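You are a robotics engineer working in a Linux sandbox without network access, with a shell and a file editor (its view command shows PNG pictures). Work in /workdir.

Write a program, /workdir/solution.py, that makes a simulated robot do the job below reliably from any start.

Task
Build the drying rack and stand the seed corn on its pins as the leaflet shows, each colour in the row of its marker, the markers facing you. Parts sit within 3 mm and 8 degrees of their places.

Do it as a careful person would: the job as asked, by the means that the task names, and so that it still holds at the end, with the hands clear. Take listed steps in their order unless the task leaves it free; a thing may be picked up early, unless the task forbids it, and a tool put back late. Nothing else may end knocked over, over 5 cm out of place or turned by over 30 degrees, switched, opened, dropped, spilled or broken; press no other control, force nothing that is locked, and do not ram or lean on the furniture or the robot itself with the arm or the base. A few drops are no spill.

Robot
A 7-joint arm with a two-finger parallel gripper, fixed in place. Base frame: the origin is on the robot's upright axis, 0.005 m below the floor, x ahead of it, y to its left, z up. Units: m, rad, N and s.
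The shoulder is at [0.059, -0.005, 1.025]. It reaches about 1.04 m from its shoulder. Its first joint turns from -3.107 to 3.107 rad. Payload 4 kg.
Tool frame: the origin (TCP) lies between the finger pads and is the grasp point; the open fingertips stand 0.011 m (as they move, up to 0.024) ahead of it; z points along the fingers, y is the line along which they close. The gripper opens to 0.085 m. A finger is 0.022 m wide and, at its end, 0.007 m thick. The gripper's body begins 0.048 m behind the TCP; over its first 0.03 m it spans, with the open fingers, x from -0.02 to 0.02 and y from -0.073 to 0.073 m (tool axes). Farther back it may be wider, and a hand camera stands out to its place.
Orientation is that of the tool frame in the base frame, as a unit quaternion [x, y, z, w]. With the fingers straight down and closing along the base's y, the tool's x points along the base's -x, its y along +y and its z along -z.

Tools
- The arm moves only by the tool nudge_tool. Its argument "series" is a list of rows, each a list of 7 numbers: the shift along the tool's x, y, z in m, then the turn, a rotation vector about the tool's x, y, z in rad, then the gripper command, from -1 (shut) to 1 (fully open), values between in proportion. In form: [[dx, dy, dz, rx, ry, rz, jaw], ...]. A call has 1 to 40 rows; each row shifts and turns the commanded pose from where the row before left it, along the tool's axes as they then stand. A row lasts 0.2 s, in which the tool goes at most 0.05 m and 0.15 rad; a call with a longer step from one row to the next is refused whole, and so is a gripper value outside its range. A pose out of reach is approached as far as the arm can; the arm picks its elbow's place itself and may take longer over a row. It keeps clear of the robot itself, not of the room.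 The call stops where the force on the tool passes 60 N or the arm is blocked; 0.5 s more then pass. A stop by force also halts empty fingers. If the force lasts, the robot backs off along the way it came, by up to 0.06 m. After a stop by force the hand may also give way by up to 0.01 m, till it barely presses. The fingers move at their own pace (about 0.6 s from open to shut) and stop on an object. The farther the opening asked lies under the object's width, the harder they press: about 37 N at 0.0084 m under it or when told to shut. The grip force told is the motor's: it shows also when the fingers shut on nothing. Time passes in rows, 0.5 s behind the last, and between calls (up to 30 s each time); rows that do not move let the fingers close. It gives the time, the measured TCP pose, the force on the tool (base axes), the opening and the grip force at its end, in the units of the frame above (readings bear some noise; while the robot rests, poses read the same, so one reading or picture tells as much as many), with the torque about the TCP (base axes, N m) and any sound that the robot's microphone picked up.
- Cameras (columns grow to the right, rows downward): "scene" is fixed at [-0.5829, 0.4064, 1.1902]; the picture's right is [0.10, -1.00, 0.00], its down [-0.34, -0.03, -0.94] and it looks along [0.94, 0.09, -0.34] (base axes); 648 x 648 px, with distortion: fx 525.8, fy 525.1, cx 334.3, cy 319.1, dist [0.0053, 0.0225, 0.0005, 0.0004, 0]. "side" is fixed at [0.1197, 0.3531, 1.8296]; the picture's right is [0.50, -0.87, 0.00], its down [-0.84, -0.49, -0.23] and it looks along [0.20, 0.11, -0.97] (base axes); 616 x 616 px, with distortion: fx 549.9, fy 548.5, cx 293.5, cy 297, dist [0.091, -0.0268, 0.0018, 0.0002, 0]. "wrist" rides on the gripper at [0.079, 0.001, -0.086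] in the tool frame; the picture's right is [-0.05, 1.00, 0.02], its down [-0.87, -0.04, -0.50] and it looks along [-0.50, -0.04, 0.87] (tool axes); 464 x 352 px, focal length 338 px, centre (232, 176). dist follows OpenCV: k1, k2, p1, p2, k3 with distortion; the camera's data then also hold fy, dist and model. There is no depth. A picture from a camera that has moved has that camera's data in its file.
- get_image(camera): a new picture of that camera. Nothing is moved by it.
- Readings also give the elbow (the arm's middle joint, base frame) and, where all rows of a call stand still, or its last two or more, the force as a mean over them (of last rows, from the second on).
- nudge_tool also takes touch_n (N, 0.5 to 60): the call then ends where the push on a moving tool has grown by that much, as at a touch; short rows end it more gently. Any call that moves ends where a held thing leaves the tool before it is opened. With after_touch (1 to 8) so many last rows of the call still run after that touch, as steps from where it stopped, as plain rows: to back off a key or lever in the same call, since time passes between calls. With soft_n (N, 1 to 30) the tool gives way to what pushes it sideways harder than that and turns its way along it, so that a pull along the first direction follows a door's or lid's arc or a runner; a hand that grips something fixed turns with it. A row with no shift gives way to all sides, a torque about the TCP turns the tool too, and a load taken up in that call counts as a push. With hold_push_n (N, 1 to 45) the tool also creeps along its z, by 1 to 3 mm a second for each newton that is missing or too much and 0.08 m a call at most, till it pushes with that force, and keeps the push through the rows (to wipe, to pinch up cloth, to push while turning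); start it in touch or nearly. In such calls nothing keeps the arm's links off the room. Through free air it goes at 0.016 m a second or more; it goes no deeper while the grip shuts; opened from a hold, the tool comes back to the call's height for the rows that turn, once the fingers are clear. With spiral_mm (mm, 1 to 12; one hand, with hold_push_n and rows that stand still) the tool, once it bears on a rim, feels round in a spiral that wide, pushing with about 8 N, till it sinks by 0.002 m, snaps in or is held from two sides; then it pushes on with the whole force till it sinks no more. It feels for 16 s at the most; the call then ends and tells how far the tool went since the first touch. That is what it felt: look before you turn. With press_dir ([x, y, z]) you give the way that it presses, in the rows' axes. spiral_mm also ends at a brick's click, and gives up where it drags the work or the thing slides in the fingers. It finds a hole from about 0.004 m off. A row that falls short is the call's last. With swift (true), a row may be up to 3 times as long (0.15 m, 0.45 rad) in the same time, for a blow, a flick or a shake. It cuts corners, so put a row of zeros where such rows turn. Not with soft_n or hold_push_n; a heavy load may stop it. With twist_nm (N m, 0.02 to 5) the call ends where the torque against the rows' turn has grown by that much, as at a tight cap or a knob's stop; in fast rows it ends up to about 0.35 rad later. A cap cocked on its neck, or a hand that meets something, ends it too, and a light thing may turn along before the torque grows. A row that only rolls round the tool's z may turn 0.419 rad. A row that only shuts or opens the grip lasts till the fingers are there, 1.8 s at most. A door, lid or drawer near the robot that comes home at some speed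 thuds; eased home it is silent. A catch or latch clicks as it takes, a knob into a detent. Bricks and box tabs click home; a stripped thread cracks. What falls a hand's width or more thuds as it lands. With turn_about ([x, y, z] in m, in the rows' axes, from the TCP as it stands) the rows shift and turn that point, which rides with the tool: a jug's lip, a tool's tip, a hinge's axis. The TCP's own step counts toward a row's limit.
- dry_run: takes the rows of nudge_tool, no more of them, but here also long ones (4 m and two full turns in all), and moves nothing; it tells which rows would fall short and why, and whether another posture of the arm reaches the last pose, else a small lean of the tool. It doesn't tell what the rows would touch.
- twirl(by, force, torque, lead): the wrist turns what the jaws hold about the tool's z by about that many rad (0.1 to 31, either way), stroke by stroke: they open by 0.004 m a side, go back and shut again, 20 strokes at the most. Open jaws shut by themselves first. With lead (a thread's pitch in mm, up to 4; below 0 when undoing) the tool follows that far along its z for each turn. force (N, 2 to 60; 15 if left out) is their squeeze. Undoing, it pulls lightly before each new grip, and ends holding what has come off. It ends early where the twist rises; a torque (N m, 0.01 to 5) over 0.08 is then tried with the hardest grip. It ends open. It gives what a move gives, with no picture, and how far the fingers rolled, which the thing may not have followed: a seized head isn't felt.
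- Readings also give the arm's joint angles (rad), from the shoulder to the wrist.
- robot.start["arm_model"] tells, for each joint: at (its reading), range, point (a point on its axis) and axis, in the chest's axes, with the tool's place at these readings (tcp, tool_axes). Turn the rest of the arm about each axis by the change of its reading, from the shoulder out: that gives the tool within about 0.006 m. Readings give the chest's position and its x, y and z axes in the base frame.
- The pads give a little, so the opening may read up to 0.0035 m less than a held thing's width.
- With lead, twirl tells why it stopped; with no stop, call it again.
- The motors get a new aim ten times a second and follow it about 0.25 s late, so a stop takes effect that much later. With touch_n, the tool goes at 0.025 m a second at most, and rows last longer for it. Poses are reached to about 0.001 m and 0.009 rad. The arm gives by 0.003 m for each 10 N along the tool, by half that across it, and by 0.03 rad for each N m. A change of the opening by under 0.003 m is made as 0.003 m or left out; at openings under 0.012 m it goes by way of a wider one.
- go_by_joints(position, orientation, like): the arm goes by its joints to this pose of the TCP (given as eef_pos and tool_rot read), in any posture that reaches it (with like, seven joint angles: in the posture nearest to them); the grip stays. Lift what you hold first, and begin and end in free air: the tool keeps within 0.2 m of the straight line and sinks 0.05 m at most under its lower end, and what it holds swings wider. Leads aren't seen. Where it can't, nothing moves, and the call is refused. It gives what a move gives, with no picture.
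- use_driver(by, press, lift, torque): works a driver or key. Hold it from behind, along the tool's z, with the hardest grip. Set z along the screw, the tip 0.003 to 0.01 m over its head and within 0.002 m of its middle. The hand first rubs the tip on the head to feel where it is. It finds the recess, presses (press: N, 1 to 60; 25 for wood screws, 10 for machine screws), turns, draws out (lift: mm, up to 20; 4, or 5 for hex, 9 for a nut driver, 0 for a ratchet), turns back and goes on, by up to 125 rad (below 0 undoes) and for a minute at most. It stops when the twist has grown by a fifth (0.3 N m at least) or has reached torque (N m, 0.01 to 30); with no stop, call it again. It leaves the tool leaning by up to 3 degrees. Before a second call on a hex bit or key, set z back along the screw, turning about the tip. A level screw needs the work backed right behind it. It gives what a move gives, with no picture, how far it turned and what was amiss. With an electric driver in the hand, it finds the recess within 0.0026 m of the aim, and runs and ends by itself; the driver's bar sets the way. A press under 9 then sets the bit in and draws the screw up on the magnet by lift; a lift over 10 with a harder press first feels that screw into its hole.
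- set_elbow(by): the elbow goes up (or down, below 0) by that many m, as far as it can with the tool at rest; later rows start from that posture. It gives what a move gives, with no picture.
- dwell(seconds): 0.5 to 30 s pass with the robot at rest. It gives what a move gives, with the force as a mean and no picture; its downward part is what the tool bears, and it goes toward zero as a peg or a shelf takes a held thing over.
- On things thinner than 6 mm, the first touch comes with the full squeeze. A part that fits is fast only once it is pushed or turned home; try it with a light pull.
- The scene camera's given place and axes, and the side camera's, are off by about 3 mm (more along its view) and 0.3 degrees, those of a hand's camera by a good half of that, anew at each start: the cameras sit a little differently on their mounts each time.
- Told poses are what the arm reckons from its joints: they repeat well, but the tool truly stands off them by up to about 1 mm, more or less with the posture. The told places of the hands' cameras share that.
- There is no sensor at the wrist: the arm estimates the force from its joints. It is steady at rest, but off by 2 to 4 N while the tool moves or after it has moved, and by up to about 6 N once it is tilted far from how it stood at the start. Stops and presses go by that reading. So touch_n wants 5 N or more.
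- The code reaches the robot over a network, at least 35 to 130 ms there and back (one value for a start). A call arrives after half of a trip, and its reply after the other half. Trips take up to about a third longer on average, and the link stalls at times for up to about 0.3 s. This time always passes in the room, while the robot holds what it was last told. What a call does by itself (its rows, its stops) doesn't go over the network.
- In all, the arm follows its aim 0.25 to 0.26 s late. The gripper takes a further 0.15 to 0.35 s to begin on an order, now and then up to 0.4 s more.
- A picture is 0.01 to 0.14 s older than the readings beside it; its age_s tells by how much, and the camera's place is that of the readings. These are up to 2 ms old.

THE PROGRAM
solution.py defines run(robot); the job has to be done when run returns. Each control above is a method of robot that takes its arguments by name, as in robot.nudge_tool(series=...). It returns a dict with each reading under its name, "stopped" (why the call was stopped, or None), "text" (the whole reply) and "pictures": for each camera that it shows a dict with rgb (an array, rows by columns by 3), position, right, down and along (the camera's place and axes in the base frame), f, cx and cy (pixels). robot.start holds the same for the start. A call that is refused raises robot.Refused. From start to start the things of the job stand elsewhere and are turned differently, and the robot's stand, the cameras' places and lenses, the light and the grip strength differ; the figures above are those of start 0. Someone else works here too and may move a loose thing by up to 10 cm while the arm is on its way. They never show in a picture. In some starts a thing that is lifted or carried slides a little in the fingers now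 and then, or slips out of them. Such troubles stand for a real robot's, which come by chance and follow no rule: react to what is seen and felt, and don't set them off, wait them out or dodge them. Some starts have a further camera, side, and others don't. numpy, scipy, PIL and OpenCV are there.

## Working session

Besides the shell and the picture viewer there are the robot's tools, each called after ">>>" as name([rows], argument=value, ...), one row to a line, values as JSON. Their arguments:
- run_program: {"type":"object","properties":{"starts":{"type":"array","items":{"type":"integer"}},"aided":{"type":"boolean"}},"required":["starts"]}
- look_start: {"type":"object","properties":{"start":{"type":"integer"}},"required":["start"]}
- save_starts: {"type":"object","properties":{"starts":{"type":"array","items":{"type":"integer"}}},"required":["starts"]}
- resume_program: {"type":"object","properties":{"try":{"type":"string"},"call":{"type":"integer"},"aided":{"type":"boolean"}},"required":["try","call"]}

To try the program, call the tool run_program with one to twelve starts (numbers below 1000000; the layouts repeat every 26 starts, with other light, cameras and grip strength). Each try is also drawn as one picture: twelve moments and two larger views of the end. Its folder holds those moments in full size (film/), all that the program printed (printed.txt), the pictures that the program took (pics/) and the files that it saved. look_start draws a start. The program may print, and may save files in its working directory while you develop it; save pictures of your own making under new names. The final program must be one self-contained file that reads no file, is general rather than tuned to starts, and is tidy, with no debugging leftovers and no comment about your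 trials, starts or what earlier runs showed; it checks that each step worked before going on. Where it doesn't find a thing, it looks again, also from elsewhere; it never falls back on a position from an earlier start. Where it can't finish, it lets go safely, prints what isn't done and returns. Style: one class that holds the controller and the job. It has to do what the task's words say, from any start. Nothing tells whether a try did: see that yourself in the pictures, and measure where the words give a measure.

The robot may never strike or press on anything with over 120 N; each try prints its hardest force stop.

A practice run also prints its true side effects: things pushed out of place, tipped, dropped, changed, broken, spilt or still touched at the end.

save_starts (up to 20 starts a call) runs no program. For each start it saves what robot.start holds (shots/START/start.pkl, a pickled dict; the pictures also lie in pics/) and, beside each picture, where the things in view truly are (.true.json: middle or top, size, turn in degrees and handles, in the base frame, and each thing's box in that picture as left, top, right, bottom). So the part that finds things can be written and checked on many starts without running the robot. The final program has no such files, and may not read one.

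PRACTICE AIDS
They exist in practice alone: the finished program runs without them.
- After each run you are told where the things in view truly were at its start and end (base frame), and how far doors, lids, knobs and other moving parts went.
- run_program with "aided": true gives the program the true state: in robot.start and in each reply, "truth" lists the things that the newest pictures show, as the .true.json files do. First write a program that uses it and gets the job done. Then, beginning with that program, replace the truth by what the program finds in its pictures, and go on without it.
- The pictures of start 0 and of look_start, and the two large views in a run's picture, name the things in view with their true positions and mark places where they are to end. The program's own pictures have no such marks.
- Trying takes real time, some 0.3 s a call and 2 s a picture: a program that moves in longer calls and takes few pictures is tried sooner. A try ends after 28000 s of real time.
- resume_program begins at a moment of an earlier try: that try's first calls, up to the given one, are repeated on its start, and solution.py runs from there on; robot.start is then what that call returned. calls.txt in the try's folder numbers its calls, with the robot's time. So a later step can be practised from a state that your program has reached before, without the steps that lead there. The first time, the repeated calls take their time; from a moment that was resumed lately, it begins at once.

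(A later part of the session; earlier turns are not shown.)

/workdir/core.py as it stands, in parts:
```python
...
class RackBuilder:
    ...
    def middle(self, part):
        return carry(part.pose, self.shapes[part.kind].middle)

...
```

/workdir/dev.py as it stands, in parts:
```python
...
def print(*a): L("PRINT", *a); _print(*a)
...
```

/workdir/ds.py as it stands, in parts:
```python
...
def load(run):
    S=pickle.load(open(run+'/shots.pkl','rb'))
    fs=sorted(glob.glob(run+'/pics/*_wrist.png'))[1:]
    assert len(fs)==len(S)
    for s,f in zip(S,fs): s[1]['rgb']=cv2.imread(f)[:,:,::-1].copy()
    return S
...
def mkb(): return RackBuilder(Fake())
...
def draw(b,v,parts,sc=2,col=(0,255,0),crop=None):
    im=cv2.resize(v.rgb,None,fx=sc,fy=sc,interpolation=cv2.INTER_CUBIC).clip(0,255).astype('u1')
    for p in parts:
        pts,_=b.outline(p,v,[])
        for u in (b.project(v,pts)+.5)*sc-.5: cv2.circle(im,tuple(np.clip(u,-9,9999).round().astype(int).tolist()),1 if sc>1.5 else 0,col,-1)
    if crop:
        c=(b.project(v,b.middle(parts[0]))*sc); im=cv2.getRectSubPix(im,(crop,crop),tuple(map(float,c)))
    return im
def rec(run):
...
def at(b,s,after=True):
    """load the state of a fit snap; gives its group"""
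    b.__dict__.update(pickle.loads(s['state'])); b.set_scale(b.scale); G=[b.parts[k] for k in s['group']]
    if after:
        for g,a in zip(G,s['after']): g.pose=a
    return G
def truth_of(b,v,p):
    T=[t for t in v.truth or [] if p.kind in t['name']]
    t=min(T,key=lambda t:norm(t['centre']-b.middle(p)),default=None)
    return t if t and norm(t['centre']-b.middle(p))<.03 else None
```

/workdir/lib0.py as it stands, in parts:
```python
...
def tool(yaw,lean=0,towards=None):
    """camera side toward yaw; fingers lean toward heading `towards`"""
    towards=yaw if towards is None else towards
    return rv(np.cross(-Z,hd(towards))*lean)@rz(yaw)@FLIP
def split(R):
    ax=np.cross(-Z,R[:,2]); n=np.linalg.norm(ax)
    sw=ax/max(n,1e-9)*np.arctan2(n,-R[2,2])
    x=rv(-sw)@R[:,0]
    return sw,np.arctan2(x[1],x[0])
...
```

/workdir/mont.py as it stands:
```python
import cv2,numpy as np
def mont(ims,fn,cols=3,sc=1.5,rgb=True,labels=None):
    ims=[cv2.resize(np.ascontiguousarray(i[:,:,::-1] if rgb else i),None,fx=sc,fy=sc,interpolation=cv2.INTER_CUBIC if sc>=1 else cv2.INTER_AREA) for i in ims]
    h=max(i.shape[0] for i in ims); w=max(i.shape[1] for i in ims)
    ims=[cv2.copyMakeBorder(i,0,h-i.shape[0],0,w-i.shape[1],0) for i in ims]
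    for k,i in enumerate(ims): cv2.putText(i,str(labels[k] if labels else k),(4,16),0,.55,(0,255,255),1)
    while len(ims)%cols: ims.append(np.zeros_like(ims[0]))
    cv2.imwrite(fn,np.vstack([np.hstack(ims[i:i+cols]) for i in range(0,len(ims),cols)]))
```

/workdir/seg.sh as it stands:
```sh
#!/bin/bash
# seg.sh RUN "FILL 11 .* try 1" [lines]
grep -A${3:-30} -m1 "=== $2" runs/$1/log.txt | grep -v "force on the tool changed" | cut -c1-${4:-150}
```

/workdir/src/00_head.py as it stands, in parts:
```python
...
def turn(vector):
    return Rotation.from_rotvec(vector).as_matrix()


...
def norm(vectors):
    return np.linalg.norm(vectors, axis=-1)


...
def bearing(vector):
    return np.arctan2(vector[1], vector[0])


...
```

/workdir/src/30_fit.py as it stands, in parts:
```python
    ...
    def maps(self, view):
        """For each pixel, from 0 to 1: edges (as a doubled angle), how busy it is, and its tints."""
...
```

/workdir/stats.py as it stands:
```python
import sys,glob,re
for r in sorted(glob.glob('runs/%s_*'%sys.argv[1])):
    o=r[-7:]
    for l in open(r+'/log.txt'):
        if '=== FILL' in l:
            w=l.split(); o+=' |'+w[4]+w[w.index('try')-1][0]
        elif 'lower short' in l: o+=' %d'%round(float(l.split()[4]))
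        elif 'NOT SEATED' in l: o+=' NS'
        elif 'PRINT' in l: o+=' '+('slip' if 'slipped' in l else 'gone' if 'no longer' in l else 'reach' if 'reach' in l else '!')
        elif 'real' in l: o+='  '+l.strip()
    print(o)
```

View /workdir/v/a.png

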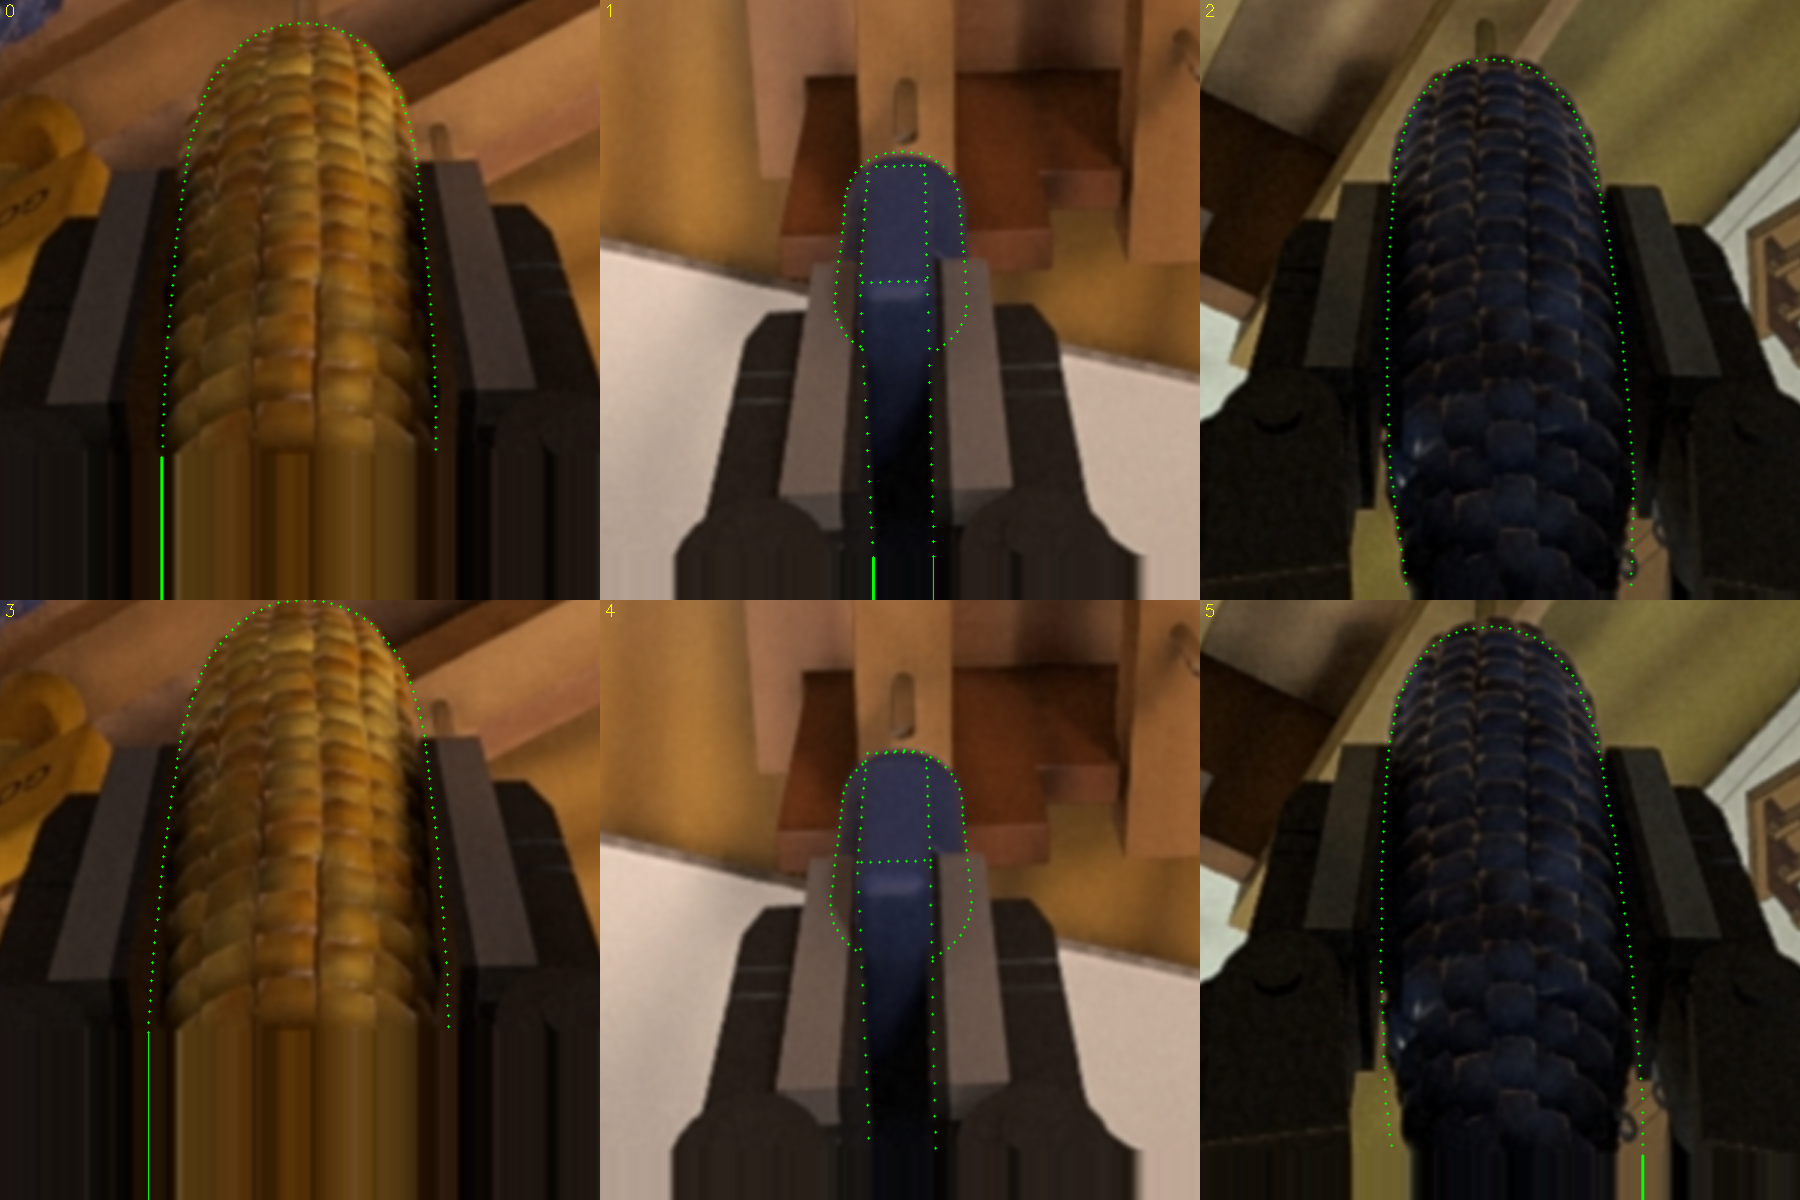

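```bash
cd /workdir && export OMP_NUM_THREADS=1 && cat > t_hold.py <<'E'
from ds import *
import sys
A={}
for r in sorted(glob.glob('runs/%s_*'%sys.argv[1])):
    if not os.path.exists(r+'/rec.pkl'): continue
    meta,S=pickle.load(open(r+'/rec.pkl','rb')); b=mkb(); last=None
    for k,s in enumerate(S):
        if 'pick' in s['who']: last=k
        elif s['who'][0]=='see_hold' and last is not None:
            D=[]
            for q,after in ((S[last],True),(s,False)):
                b.__dict__.update(pickle.loads(q['state'])); p=b.parts[q['group'][0]]
                if after: p.pose=q['after'][0]
                t=truth_of(b,SimpleNamespace(truth=meta[q['views'][0]][3]),p)
                if t: D.append(((t['centre']-b.middle(p))*1e3@turn(bearing(b.tool[:3,0])*Z),t['tilt']))
            last=None
            if len(D)==2:
                d=D[1][0]-D[0][0]; A.setdefault(p.kind,[]).append(d)
                if norm(d)>2.6 or D[1][1]>1: print(r[-2:],k,p.kind,d.round(1),D[0][1],D[1][1])
for k,v in A.items(): v=np.array(v); print(k,len(v),np.median(v,0),1.48*np.median(abs(v-np.median(v,0)),0))
E
python3 t_hold.py 010
```

```text
26 8 ear [-3.5 -1.1 -1.2] 92 2
26 149 marker [ 0.2 -0.3 -4.2] 0 2
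26 203 marker [0.9 0.3 0. ] 116 115
26 207 marker [ 0.3  0.3 -0.3] 101 101
26 308 marker [ 0.1 -0.4 -4.3] 0 1
26 365 marker [ 0.2  0.4 -5.7] 0 1
26 451 ear [-0.  -0.4 -4.4] 0 0
26 520 ear [ 2.4 -1.3 -2.3] 93 3
28 29 side [-1.1  0.8 -4.1] 0 1
28 72 rail [-0.2  0.8 -6.8] 0 0
28 298 ear [-1.9  1.6 -0.3] 92 92
29 333 ear [ 0.2 -2.4 -1.7] 0 0
29 467 ear [ 1.6 -2.1 -0.4] 92 92
29 471 ear [-6.5  1.5  0.8] 92 2
30 36 side [-0.4  2.6 -0.2] 0 0
30 45 side [0.1 3.  0.2] 0 0
30 226 ear [ 0.4 -2.6  0.9] 0 1
30 333 ear [ 4.2 -0.5 -7.8] 92 10
31 725 ear [0.2 0.7 0.3] 0 2
32 151 marker [-1.1  0.6 -0.7] 101 101
32 155 marker [ 2.1 -0.2 -2.2] 101 3
34 367 ear [-1.  -0.1  0.7] 0 2
34 450 ear [1.4 0.3 2.9] 92 5
34 535 ear [-6.   3.3  2. ] 92 2
35 118 marker [ 0.5  0.8 -0.2] 101 101
35 122 marker [ 2.9 -0.5 -3.5] 101 3
35 239 ear [ 0.1 -1.   0.2] 0 2
35 247 ear [-0.4 -0.3  0.7] 0 2
35 296 marker [-0.4  6.2 -0.9] 11 2
36 48 rail [ 0.7 -2.1  1.8] 0 1
36 123 ear [-0.7  0.6 -0. ] 0 2
37 277 ear [ 1.2 -2.2  0.8] 0 2
37 295 ear [ 0.7 -0.5 -0. ] 0 2
ear 105 [-0.02 -0.19  0.27] [0.66 0.84 0.54]
side 28 [-0.08 -0.12 -0.4 ] [0.5  0.95 0.4 ]
rail 34 [-0.04 -0.23 -0.1 ] [0.52 0.61 0.64]
marker 77 [-0.04 -0.07  0.  ] [0.61 0.72 0.48]
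```

```bash
cd /workdir; for a in "010_start35 16" "010_start36 16" "010_start30 14" "010_start30 16" "010_start35 15" "010_start34 16"; do set -- $a; ./seg.sh $1 "FILL $2 .* try 1" 14 | grep -v "insert rail\|track_rack\|held w" | head -9; done
```

```text
874 1427s === FILL 16 red ear try 1 s#58
879 1434s pick s#59 red ear [506.2 355.0 747.5 | yaw -28.18 tilt 0.03] cost 0.2 gap 40/11 lean 10/10 strain 0.0/0.0 [ 2. -1. 57.]
883 1442s   f#328 pick red ear v209 0.89 d [-0.1  0.2  0.1] [ 0.  0. -0.] TRUE[ 0.1 -0.3 -0.7] t0
891 1456s   f#329 see_hold red ear v210 0.60 d [-0.1  0.4  0.3] [-0.  0. -0.] TRUE[ 0.3 -0.3 -0.7] t1
891 1456s   f#330 see_hold red ear v210 0.70 d [ 0.3 -5.5  4.2] [-5.4 -0.2  0.1] TRUE[-5.6 -0.3  3.1] t1
894 1459s   lower short 26.0 xy [-0.  1.] F [-0.5, 0.0, 0.2] JAM
896 1460s   f#333 see_hold red ear v211 0.59 d [ 0.5 -3.7  2.2] [-5.7 -0.7 -0. ] TRUE[-10.4   0.4   4.8] t5
896 1460s   f#334 see_hold red ear v211 0.66 d [ 0.6 -4.5  3.1] [-4.4 -0.8 -0.1] TRUE[-11.2   0.4   5.7] t5
421 719s === FILL 16 red ear try 1 s#38
426 727s   f#166 inspect blue ear v113 0.90 d [ 0.1 -0.1 -4.2] [-0.3 -0.  -0. ] TRUE[-0.1 -0.2 -2.8] t0
426 727s pick s#39 red ear [727.4 309.5 736.5 | yaw -29.31 tilt 0.88] cost 0.4 gap 17/14 lean 19/20 strain 0.0/0.0 [-5. -1. 55.]
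430 734s   f#167 pick red ear v114 0.86 d [0.1 1.  0.2] [-0.1 -0.   0. ] TRUE[0.9 0.4 0.4] t0
438 750s   f#168 see_hold red ear v115 0.68 d [-0.3 -0.3 -0.8] [ 0.9 -0.2 -0.1] TRUE[-0.3  0.1 -1. ] t1
438 750s   f#169 see_hold red ear v115 0.77 d [  3.4 -12.7  -3.7] [-15.9  -5.   -0.3] TRUE[-13.3  -0.2  -3.9] t1
441 756s   lower short -5.0 xy [-0.   0.5] F [1.3, 0.4, 1.1] 
449 768s   f#173 check_seat red ear v117 0.26 d [-3.7  4.2 -2.9] [-0.4  0.2 -0. ] 
449 768s   seat red ear NOT SEATED [-5.0 1.6 -8.1 | yaw 119.76 tilt 0.66]
666 1092s === FILL 14 red ear try 1 s#42
671 1102s pick s#43 red ear [551.4 198.1 750.6 | yaw -42.12 tilt 0.24] cost 0.0 gap 40/10 lean 0/0 strain 0.0/0.0 [ 0.  0. 56.]
675 1111s   f#277 pick red ear v171 0.90 d [-0.5 -0.1  0.1] [-0. -0. -0.] TRUE[-0.1 -1.4  0.1] t0
683 1126s   f#278 see_hold red ear v172 0.69 d [-0.4 -0.7 -0.5] [ 0.1  1.  -0. ] TRUE[-1.1 -1.2 -1. ] t1
683 1126s   f#279 see_hold red ear v172 0.74 d [-6.2 -2.7 -6.5] [ 1.5 -3.6  0. ] TRUE[-7.2 -1.2 -7. ] t1
686 1131s   lower short 15.4 xy [0.4 0.1] F [-2.5, -0.1, 1.1] JAM
688 1132s   f#282 see_hold red ear v173 0.70 d [-0.9 -0.4 -0.2] [ 0.1  1.1 -0. ] TRUE[-8.4 -0.7 -6.7] t4
688 1132s   f#283 see_hold red ear v173 0.72 d [-2.9 -1.1 -2.1] [ 0.5 -0.6 -0. ] TRUE[-10.6  -0.7  -8.6] t4
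788 1294s === FILL 16 red ear try 1 s#49
793 1302s pick s#50 red ear [588.8 224.7 770.8 | yaw 39.62 tilt 99.42] cost 2.7 gap 10/12 lean 51/50 strain 0.0/0.5 [-3. 20. 50.]
797 1310s   f#332 pick red ear v198 0.60 d [ 2.7 -1.9 -0.2] [-0.  -0.   1.3] TRUE[ 5.2 -2.  -2.8] t92
805 1326s   f#333 see_hold red ear v199 0.47 d [-0.2  0.3  0.1] [2.4 3.7 0.5] TRUE[ 1.3 -1.6  5.1] t10
805 1326s   f#334 see_hold red ear v199 0.88 d [ 0.9 -2.3 -1.9] [ 7.9  8.2 -0.2] TRUE[-1.2 -0.4  3.1] t10
808 1329s   lower short 23.9 xy [ 0.1 -0.2] F [-1.7, -2.0, 2.6] JAM
810 1330s   f#337 see_hold red ear v200 0.90 d [ 0.   0.1 -0.6] [-0.4 -0.3  0. ] TRUE[-0.2 -0.4  2.4] t3
810 1330s   f#338 see_hold red ear v200 0.89 d [ 0.1 -0.2 -2. ] [-1.2 -0.9  0.2] TRUE[-0.6 -0.2  1. ] t3
743 1224s === FILL 15 red ear try 1 s#50
748 1233s pick s#51 red ear [505.9 355.7 748.3 | yaw -28.39 tilt 0.14] cost 0.2 gap 40/8 lean 10/10 strain 0.0/0.0 [ 2. -1. 57.]
752 1242s   f#255 pick red ear v180 0.89 d [0.1 0.1 0. ] [ 0. -0.  0.] TRUE[-0.   0.2 -0.1] t0
760 1257s   f#256 see_hold red ear v181 0.58 d [-0.2  0.4  0.5] [-0.5 -0.1  0. ] TRUE[ 0.6 -0.3 -0.5] t0
760 1257s   f#257 see_hold red ear v181 0.66 d [ 1.2 -4.7  3.8] [-5.4 -1.3  0.1] TRUE[-4.7 -0.2  2.8] t0
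763 1260s   lower short 25.1 xy [0.1 1.1] F [0.5, 0.0, -0.3] JAM
765 1262s   f#260 see_hold red ear v182 0.71 d [-0.2 -0.6 -0.1] [-0.6  0.4  0.1] TRUE[-6.6  0.6  3.1] t4
765 1262s   f#261 see_hold red ear v182 0.75 d [ 1.1 -4.1  0.9] [-6.6 -1.8  0. ] TRUE[-10.3   0.3   4.1] t4
1237 1976s === FILL 16 red ear try 1 s#70
1242 1985s pick s#71 red ear [625.2 134.7 750.1 | yaw 30.50 tilt 94.61] cost 2.5 gap 10/18 lean 47/50 strain 0.0/0.4 [-3. 19. 52.]
1246 1992s   f#534 pick red ear v296 0.81 d [-2.   3.9  0.3] [-0.  -0.  -0.3] TRUE[-4.1  1.3 -1.5] t92
1254 2008s   f#535 see_hold red ear v297 0.64 d [-1.1 -1.  -0.9] [ 2.4  1.5 -0.5] TRUE[ 2.2 -0.6 -4.4] t2
1254 2008s   f#536 see_hold red ear v297 0.62 d [-1.2  0.6 -7.5] [ 0.7 -0.5 -0.6] TRUE[  3.2  -1.8 -11. ] t2
1257 2014s   lower short -4.4 xy [-0.1  0.4] F [2.0, 2.4, 1.1] 
1265 2026s   f#540 check_seat red ear v299 0.92 d [-0.2 -2.   3.1] [-0.   0.2  0. ] TRUE[ 0.4  0.1 -1.2] t0
1265 2026s   seat red ear ok [1.2 -1.0 -0.9 | yaw -104.77 tilt 0.34]
1269 2031s   f#542 check_seat blue marker v300 0.88 d [-0.  -0.1  1.1] [ 0.1  0.  -0.2] TRUE[ 0.4 -0.1  1. ] t0
```

```bash
cd /workdir && export OMP_NUM_THREADS=1 && cat > t.py <<'E'
from ds import *
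ims=[];im2=[]
for r,k in (('35',329),('36',168),('30',333),('34',535),('29',471)):
    b,V,S=rec('runs/010_start'+r); v=V[S[k]['views'][0]]
    G=at(b,S[k],False); ims.append(draw(b,v,G,2)[100:,280:650])
    m=b.maps(v); im2.append(cv2.resize((np.dstack([m[G[0].colour],m['busy'],v.free*.5])*255).astype('u1'),None,fx=2,fy=2)[100:,280:650])
mont(ims+im2,'v/a.png',5,1)
E
python3 t.py
```

```text
(no output)
```

View /workdir/v/a.png

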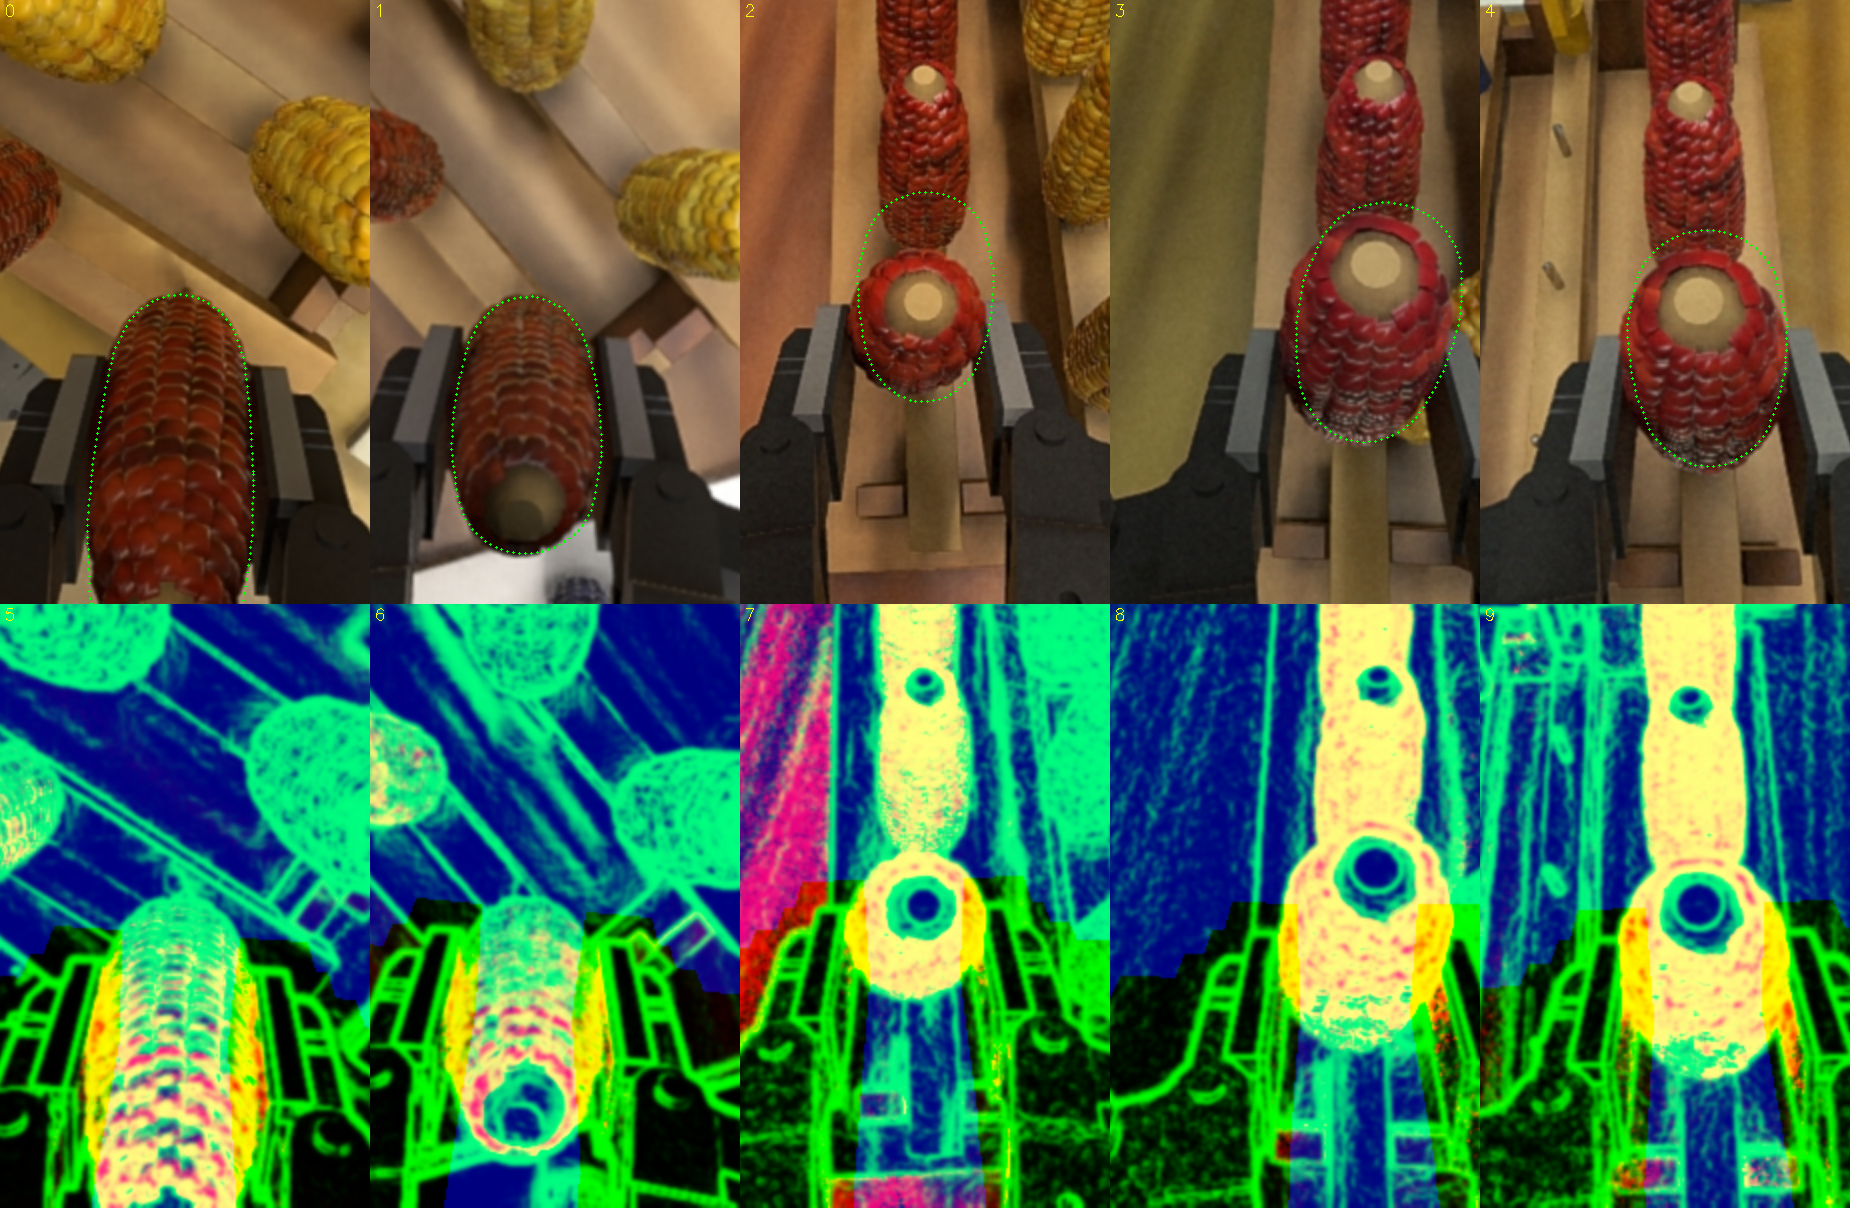

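```bash
cd /workdir && export OMP_NUM_THREADS=1 && cat > t_side.py <<'E'
import re,glob,sys,numpy as np
np.set_printoptions(precision=1,suppress=True)
for r in sorted(glob.glob('runs/%s_*'%sys.argv[1])):
    on=False
    for l in open(r+'/log.txt'):
        if '=== FILL' in l: on=' side ' in l; k=0
        if not on: continue
        m=re.search(r'TRUE\[(.*)\] t(\d+)',l)
        if 'pick s#' in l: lean=l.split('lean')[1].strip()
        if 'see_hold' in l and m: a=np.array(m.group(1).split(),float); t=m.group(2); f=l.split()[2]
        if 'track_rack' in l and m: c=np.array(m.group(1).split(),float)
        if 'lower short' in l:
            if k==0: print(r[-2:],f,'true-est rel',(c-a),'t'+t,'short',l.split()[4],lean)
            k+=1
E
python3 t_side.py 010
```

```text
26 f#37 true-est rel [-0.7  0.7 -0.1] t0 short -0.6 10/10 strain 0.5/0.0 [60. -0. 70.]
26 f#51 true-est rel [-0.2 -0.1  0.4] t0 short 0.2 0/0 strain 0.8/0.0 [ 5.  0. 53.]
26 f#60 true-est rel [-0.8  0.5  0.2] t0 short -0.7 20/20 strain 0.3/0.4 [63. -0. 70.]
26 f#71 true-est rel [ 0.1 -1.3  0.1] t0 short 0.2 0/0 strain 0.8/0.0 [ 5.  0. 53.]
27 f#10 true-est rel [0.7 0.3 0.9] t0 short -0.5 10/10 strain 0.4/0.0 [ 2.  0. 53.]
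27 f#20 true-est rel [0.1 0.3 0.4] t0 short 4.8 1/0 strain 0.4/0.0 [ 5.  0. 54.]
28 f#30 true-est rel [-1.1  0.3 -1. ] t1 short 6.4 0/0 strain 0.5/0.0 [ 5.  0. 52.]
28 f#49 true-est rel [-0.2 -0.5 -0.7] t0 short -0.2 10/10 strain 0.4/0.0 [ 7.  0. 52.]
29 f#10 true-est rel [1.2 0.  3.4] t1 short 5.0 1/0 strain 0.3/0.0 [41.  0. 71.]
29 f#23 true-est rel [-0.7  0.4 -0.4] t0 short 0.1 10/10 strain 0.6/0.0 [ 7.  0. 54.]
30 f#37 true-est rel [0.7 0.3 0.8] t0 short -1.0 10/10 strain 0.3/0.0 [ 2.  0. 53.]
30 f#46 true-est rel [-0.6 -0.2  1.3] t0 short 4.2 1/0 strain 0.2/0.0 [ 5.  0. 53.]
30 f#67 true-est rel [-1.4 -0.4 -0.6] t0 short 5.5 3/0 strain 0.0/0.0 [ 5.  0. 53.]
31 f#38 true-est rel [1.8 0.  3.2] t0 short 5.2 10/10 strain 0.2/0.0 [42.  0. 68.]
31 f#57 true-est rel [-0.3  0.4  0.4] t0 short -0.2 20/20 strain 0.6/0.5 [10.  0. 51.]
32 f#34 true-est rel [-0.5 -1.4  1.9] t0 short -1.9 10/10 strain 0.5/0.0 [ 2.  0. 52.]
32 f#43 true-est rel [ 0.1  0.3 -0.1] t0 short 6.8 0/0 strain 0.4/0.0 [ 5.  0. 52.]
34 f#10 true-est rel [1.3 0.3 1.4] t0 short 6.5 0/0 strain 0.3/0.0 [42.  0. 73.]
34 f#37 true-est rel [ 0.   0.3 -1.5] t0 short 1.0 0/0 strain 0.3/0.0 [60.  0. 73.]
34 f#47 true-est rel [-0.8 -0.1 -1.7] t0 short 1.6 10/10 strain 0.4/0.0 [ 8.  0. 54.]
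35 f#46 true-est rel [ 0.3 -0.4  1.7] t0 short 2.4 10/10 strain 0.6/0.1 [ 2.  0. 54.]
35 f#55 true-est rel [-0.1  0.7  1.3] t0 short -1.1 10/10 strain 0.2/0.0 [ 7.  0. 54.]
36 f#10 true-est rel [3.2 0.2 4.7] t0 short 5.5 0/0 strain 0.5/0.0 [57.  0. 69.]
36 f#29 true-est rel [ 2.8 -0.7  3.5] t1 short 5.6 11/10 strain 0.5/0.6 [42.  0. 69.]
37 f#10 true-est rel [-3.1 -0.7  3.9] t0 short 1.2 0/0 strain 0.4/0.0 [42.  0. 73.]
37 f#25 true-est rel [ 1.3  0.1 -1.5] t0 short 7.1 3/0 strain 0.0/0.0 [ 5.  0. 55.]
37 f#43 true-est rel [-0.8  0.5 -1.4] t0 short 5.5 10/10 strain 0.1/0.7 [ 8. -0. 54.]
37 f#69 true-est rel [-0.6  0.6 -0.3] t1 short 4.4 11/10 strain 0.1/0.7 [ 8. -0. 54.]
```

```bash
cd /workdir && export OMP_NUM_THREADS=1 && ./seg.sh 010_start27 "FILL 16 .* try 1" 4; ./seg.sh 010_start28 "FILL 10 .* try 1" 22 | grep -v "see_hold\|check_seat\|seat "; grep -n -B8 -m1 "did not get to" runs/010_start34/log.txt | cut -c1-230;  grep -n -B8 -m1 "did not get to" runs/010_start36/log.txt | cut -c1-230; grep -m1 "FILL 4 " runs/010_start36/log.txt; ./seg.sh 010_start37 "FILL 6 .* try 2" 4; /usr/bin/time -v python3 -c "pass" 2>&1 | grep Maxim; cat t_off.py
```

```text
513 882s === FILL 16 blue ear try 1 s#41
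518 892s   f#178 inspect blue ear v125 0.87 d [-5.   2.8  5.6] [ 0.4  0.9 -0. ] TRUE[ 0.4 -0.3 -3.8] t0
518 892s pick s#42 blue ear [815.5 186.6 744.0 | yaw -50.55 tilt 0.12] cost 0.5 gap 34/16 lean 20/20 strain 0.0/0.0 [-2. -4. 56.]
522 899s   f#179 pick blue ear v127 0.58 d [ 0.1  0.2 -0. ] [-0.  0.  0.] TRUE[ 0.5 -0.1 -3.8] t0
523 900s PRINT Trying again: the blue ear is no longer where it was.
653 1042s === FILL 10 blue ear try 1 s#38
658 1055s pick s#39 blue ear [652.3 494.4 767.1 | yaw 135.85 tilt 94.28] cost 7.1 gap 7/9 lean 29/29 strain 0.4/0.3 [-3. 19. 44.]
662 1066s   f#297 pick blue ear v162 0.83 d [-0.4 -0.2 -0.4] [-0.   0.   0.3] TRUE[-0.2  0.1 -0.5] t92
667 1074s   held w 28.8 28.8
673 1087s   lower short -1.5 xy [-0.9 -0.6] F [0.0, -1.2, 7.9] 
676 1092s === FILL 10 blue ear try 2 s#40
681 1101s   f#300 inspect blue ear v164 0.92 d [ 3.6 -0.7  0.1] [ 0.1  1.4 -0.6] TRUE[-0.1 -0.6 -0.8] t92
681 1101s pick s#41 blue ear [45.7 628.2 774.8 | yaw 83.04 tilt 95.96] cost 2.1 gap 9/16 lean 46/50 strain 0.2/0.0 [ 0. 14. 50.]
685 1110s   f#301 pick blue ear v166 0.88 d [ 0.7 -0.1 -0.1] [ 0.   0.  -0.1] TRUE[-1.3  0.1 -1. ] t92
690 1118s   held w 28.8 28.9
691 1121s    >> nudge_tool {} heard: thud, thud / stopped in row 13: the held thing left the tool; the commanded pose is now the measured one
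691 1121s PRINT Trying again: the blue ear slipped out of the fingers.
691 1121s UNWIND [ 0.76  1.08 -1.03  0.76  0.07  1.54  0.95] look_at
699 1135s   f#302 track_rack base v168 0.90 d [ 0. -0.  0.] [ 0.  0. -0.] TRUE[ 0.5 -1.3 -0.2] t0
690-1004 1623s    >> nudge_tool {'touch_n': 8} stopped in row 14: the force on the tool changed by as much as was asked; the commanded pose now lies on the row's line, as far along as the tool got
691-1004 1623s   lower short 4.7 xy [-0.3 -0.6] F [1.4, -1.1, 1.2] JAM
692-1005 1625s PRINT Trying again: the yellow ear did not go home.
693-1006 1631s    >> nudge_tool {} out of reach, approached as far as the arm can: row 27 (row 27: joint 6 at its end (1 is at the shoulder); short by 0.004 m and 0.035 rad)
694-1006 1631s UNWIND [-0.38  1.21 -0.61  0.65 -0.04  2.05 -0.78] travel
695-1007 1632s    >> nudge_tool {} out of reach, approached as far as the arm can: row 1 (row 1: joint 6 at its end (1 is at the shoulder); short by 0.021 m and 0.017 rad)
696-1009 1638s    >> nudge_tool {} out of reach, approached as far as the arm can: row 10 (row 10: joint 6 at its end (1 is at the shoulder); short by 0.002 m and 0.07 rad)
697-1009 1638s UNWIND [-0.29  0.77 -0.39  0.73 -0.09  2.05 -0.47] travel
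698:1011 1640s PRINT While putting a part back: the arm did not get to its goal.
291-543 907s   seat red ear ok [0.8 0.2 -1.6 | yaw 104.76 tilt 0.20]
292-543 907s === FILL 16 red ear try 6 s#45
293-555 922s UNWIND [ 1.29  0.34 -0.94  1.59  0.43  0.93 -0.45] look_at
294-560 930s UNWIND [ 1.41  0.57 -1.44  1.6   0.85  1.11 -0.78] look_at
295-563 936s    >> nudge_tool {} out of reach, approached as far as the arm can: row 7 (row 7: the arm would meet the robot's body; short by 0.008 m and 0.017 rad)
296-563 936s UNWIND [ 1.93  0.87 -1.21  0.79  0.97  1.5  -0.46] travel
297-566 940s    >> nudge_tool {} out of reach, approached as far as the arm can: row 7 (row 7: the arm would meet the robot's body; short by 0.006 m and 0.017 rad)
298-566 940s UNWIND [ 1.93  0.88 -1.22  0.78  0.99  1.51 -0.47] travel
299:568 944s PRINT Trying again: the arm did not get to its goal.
200 361s === FILL 4 rail try 1 s#17
449 733s === FILL 6 yellow marker try 2 s#28
454 738s   f#156 inspect yellow marker v114 0.55 d [-0.1  0.9 -1.4] [ 0.9 -0.6  0.7] TRUE[ -3.9 -12.   -1.8] t0
460 745s hunt s#29 marker yellow 1 v114-118 [] MISSING
490 786s hunt s#30 marker yellow 1 v114-132 [] MISSING
490 786s PRINT Trying again: no yellow marker is within reach.
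from ds import *
import time,sys
for r in RUNS[int(sys.argv[1])::2]:
    b,V,P=scene(r); S=V[:13]; b.balance_white(S); t0=time.time()
    b.base=P[0]; b.table=P[0].pose[2,3]; b.parts=[P[0]]; m=b.middle(b.base); away=heading(b.azimuth(m))
    b.leaflet=b.hunt('leaflet','white',1,V[:15],b.chart(m+.32*away,(.7,.35),.005),[0],.7)[0]
    b.complete(S,m,WORK_AREA); b.map_floor(S)
    (rows,l1),(steps,l2)=(b.read_colours(s,V[13]) for s in (PICTURED_ROWS,STEP_ICONS)); print('%.2f %.2f'%(l1,l2),end=' ')
    print(r[-2:],''.join(c[0] for c in rows+steps),b.missing(),' '.join('%d%s'%(p.score*100,'' if p.pose[2,2]>.9 else 'L') for p in b.parts[1:]),'%.0fs'%(time.time()-t0),flush=True)
    b.floor.layers={}; b.robot=None; pickle.dump((b,rows,steps),open('v/b%s.pkl'%r[-2:],'wb'))
```

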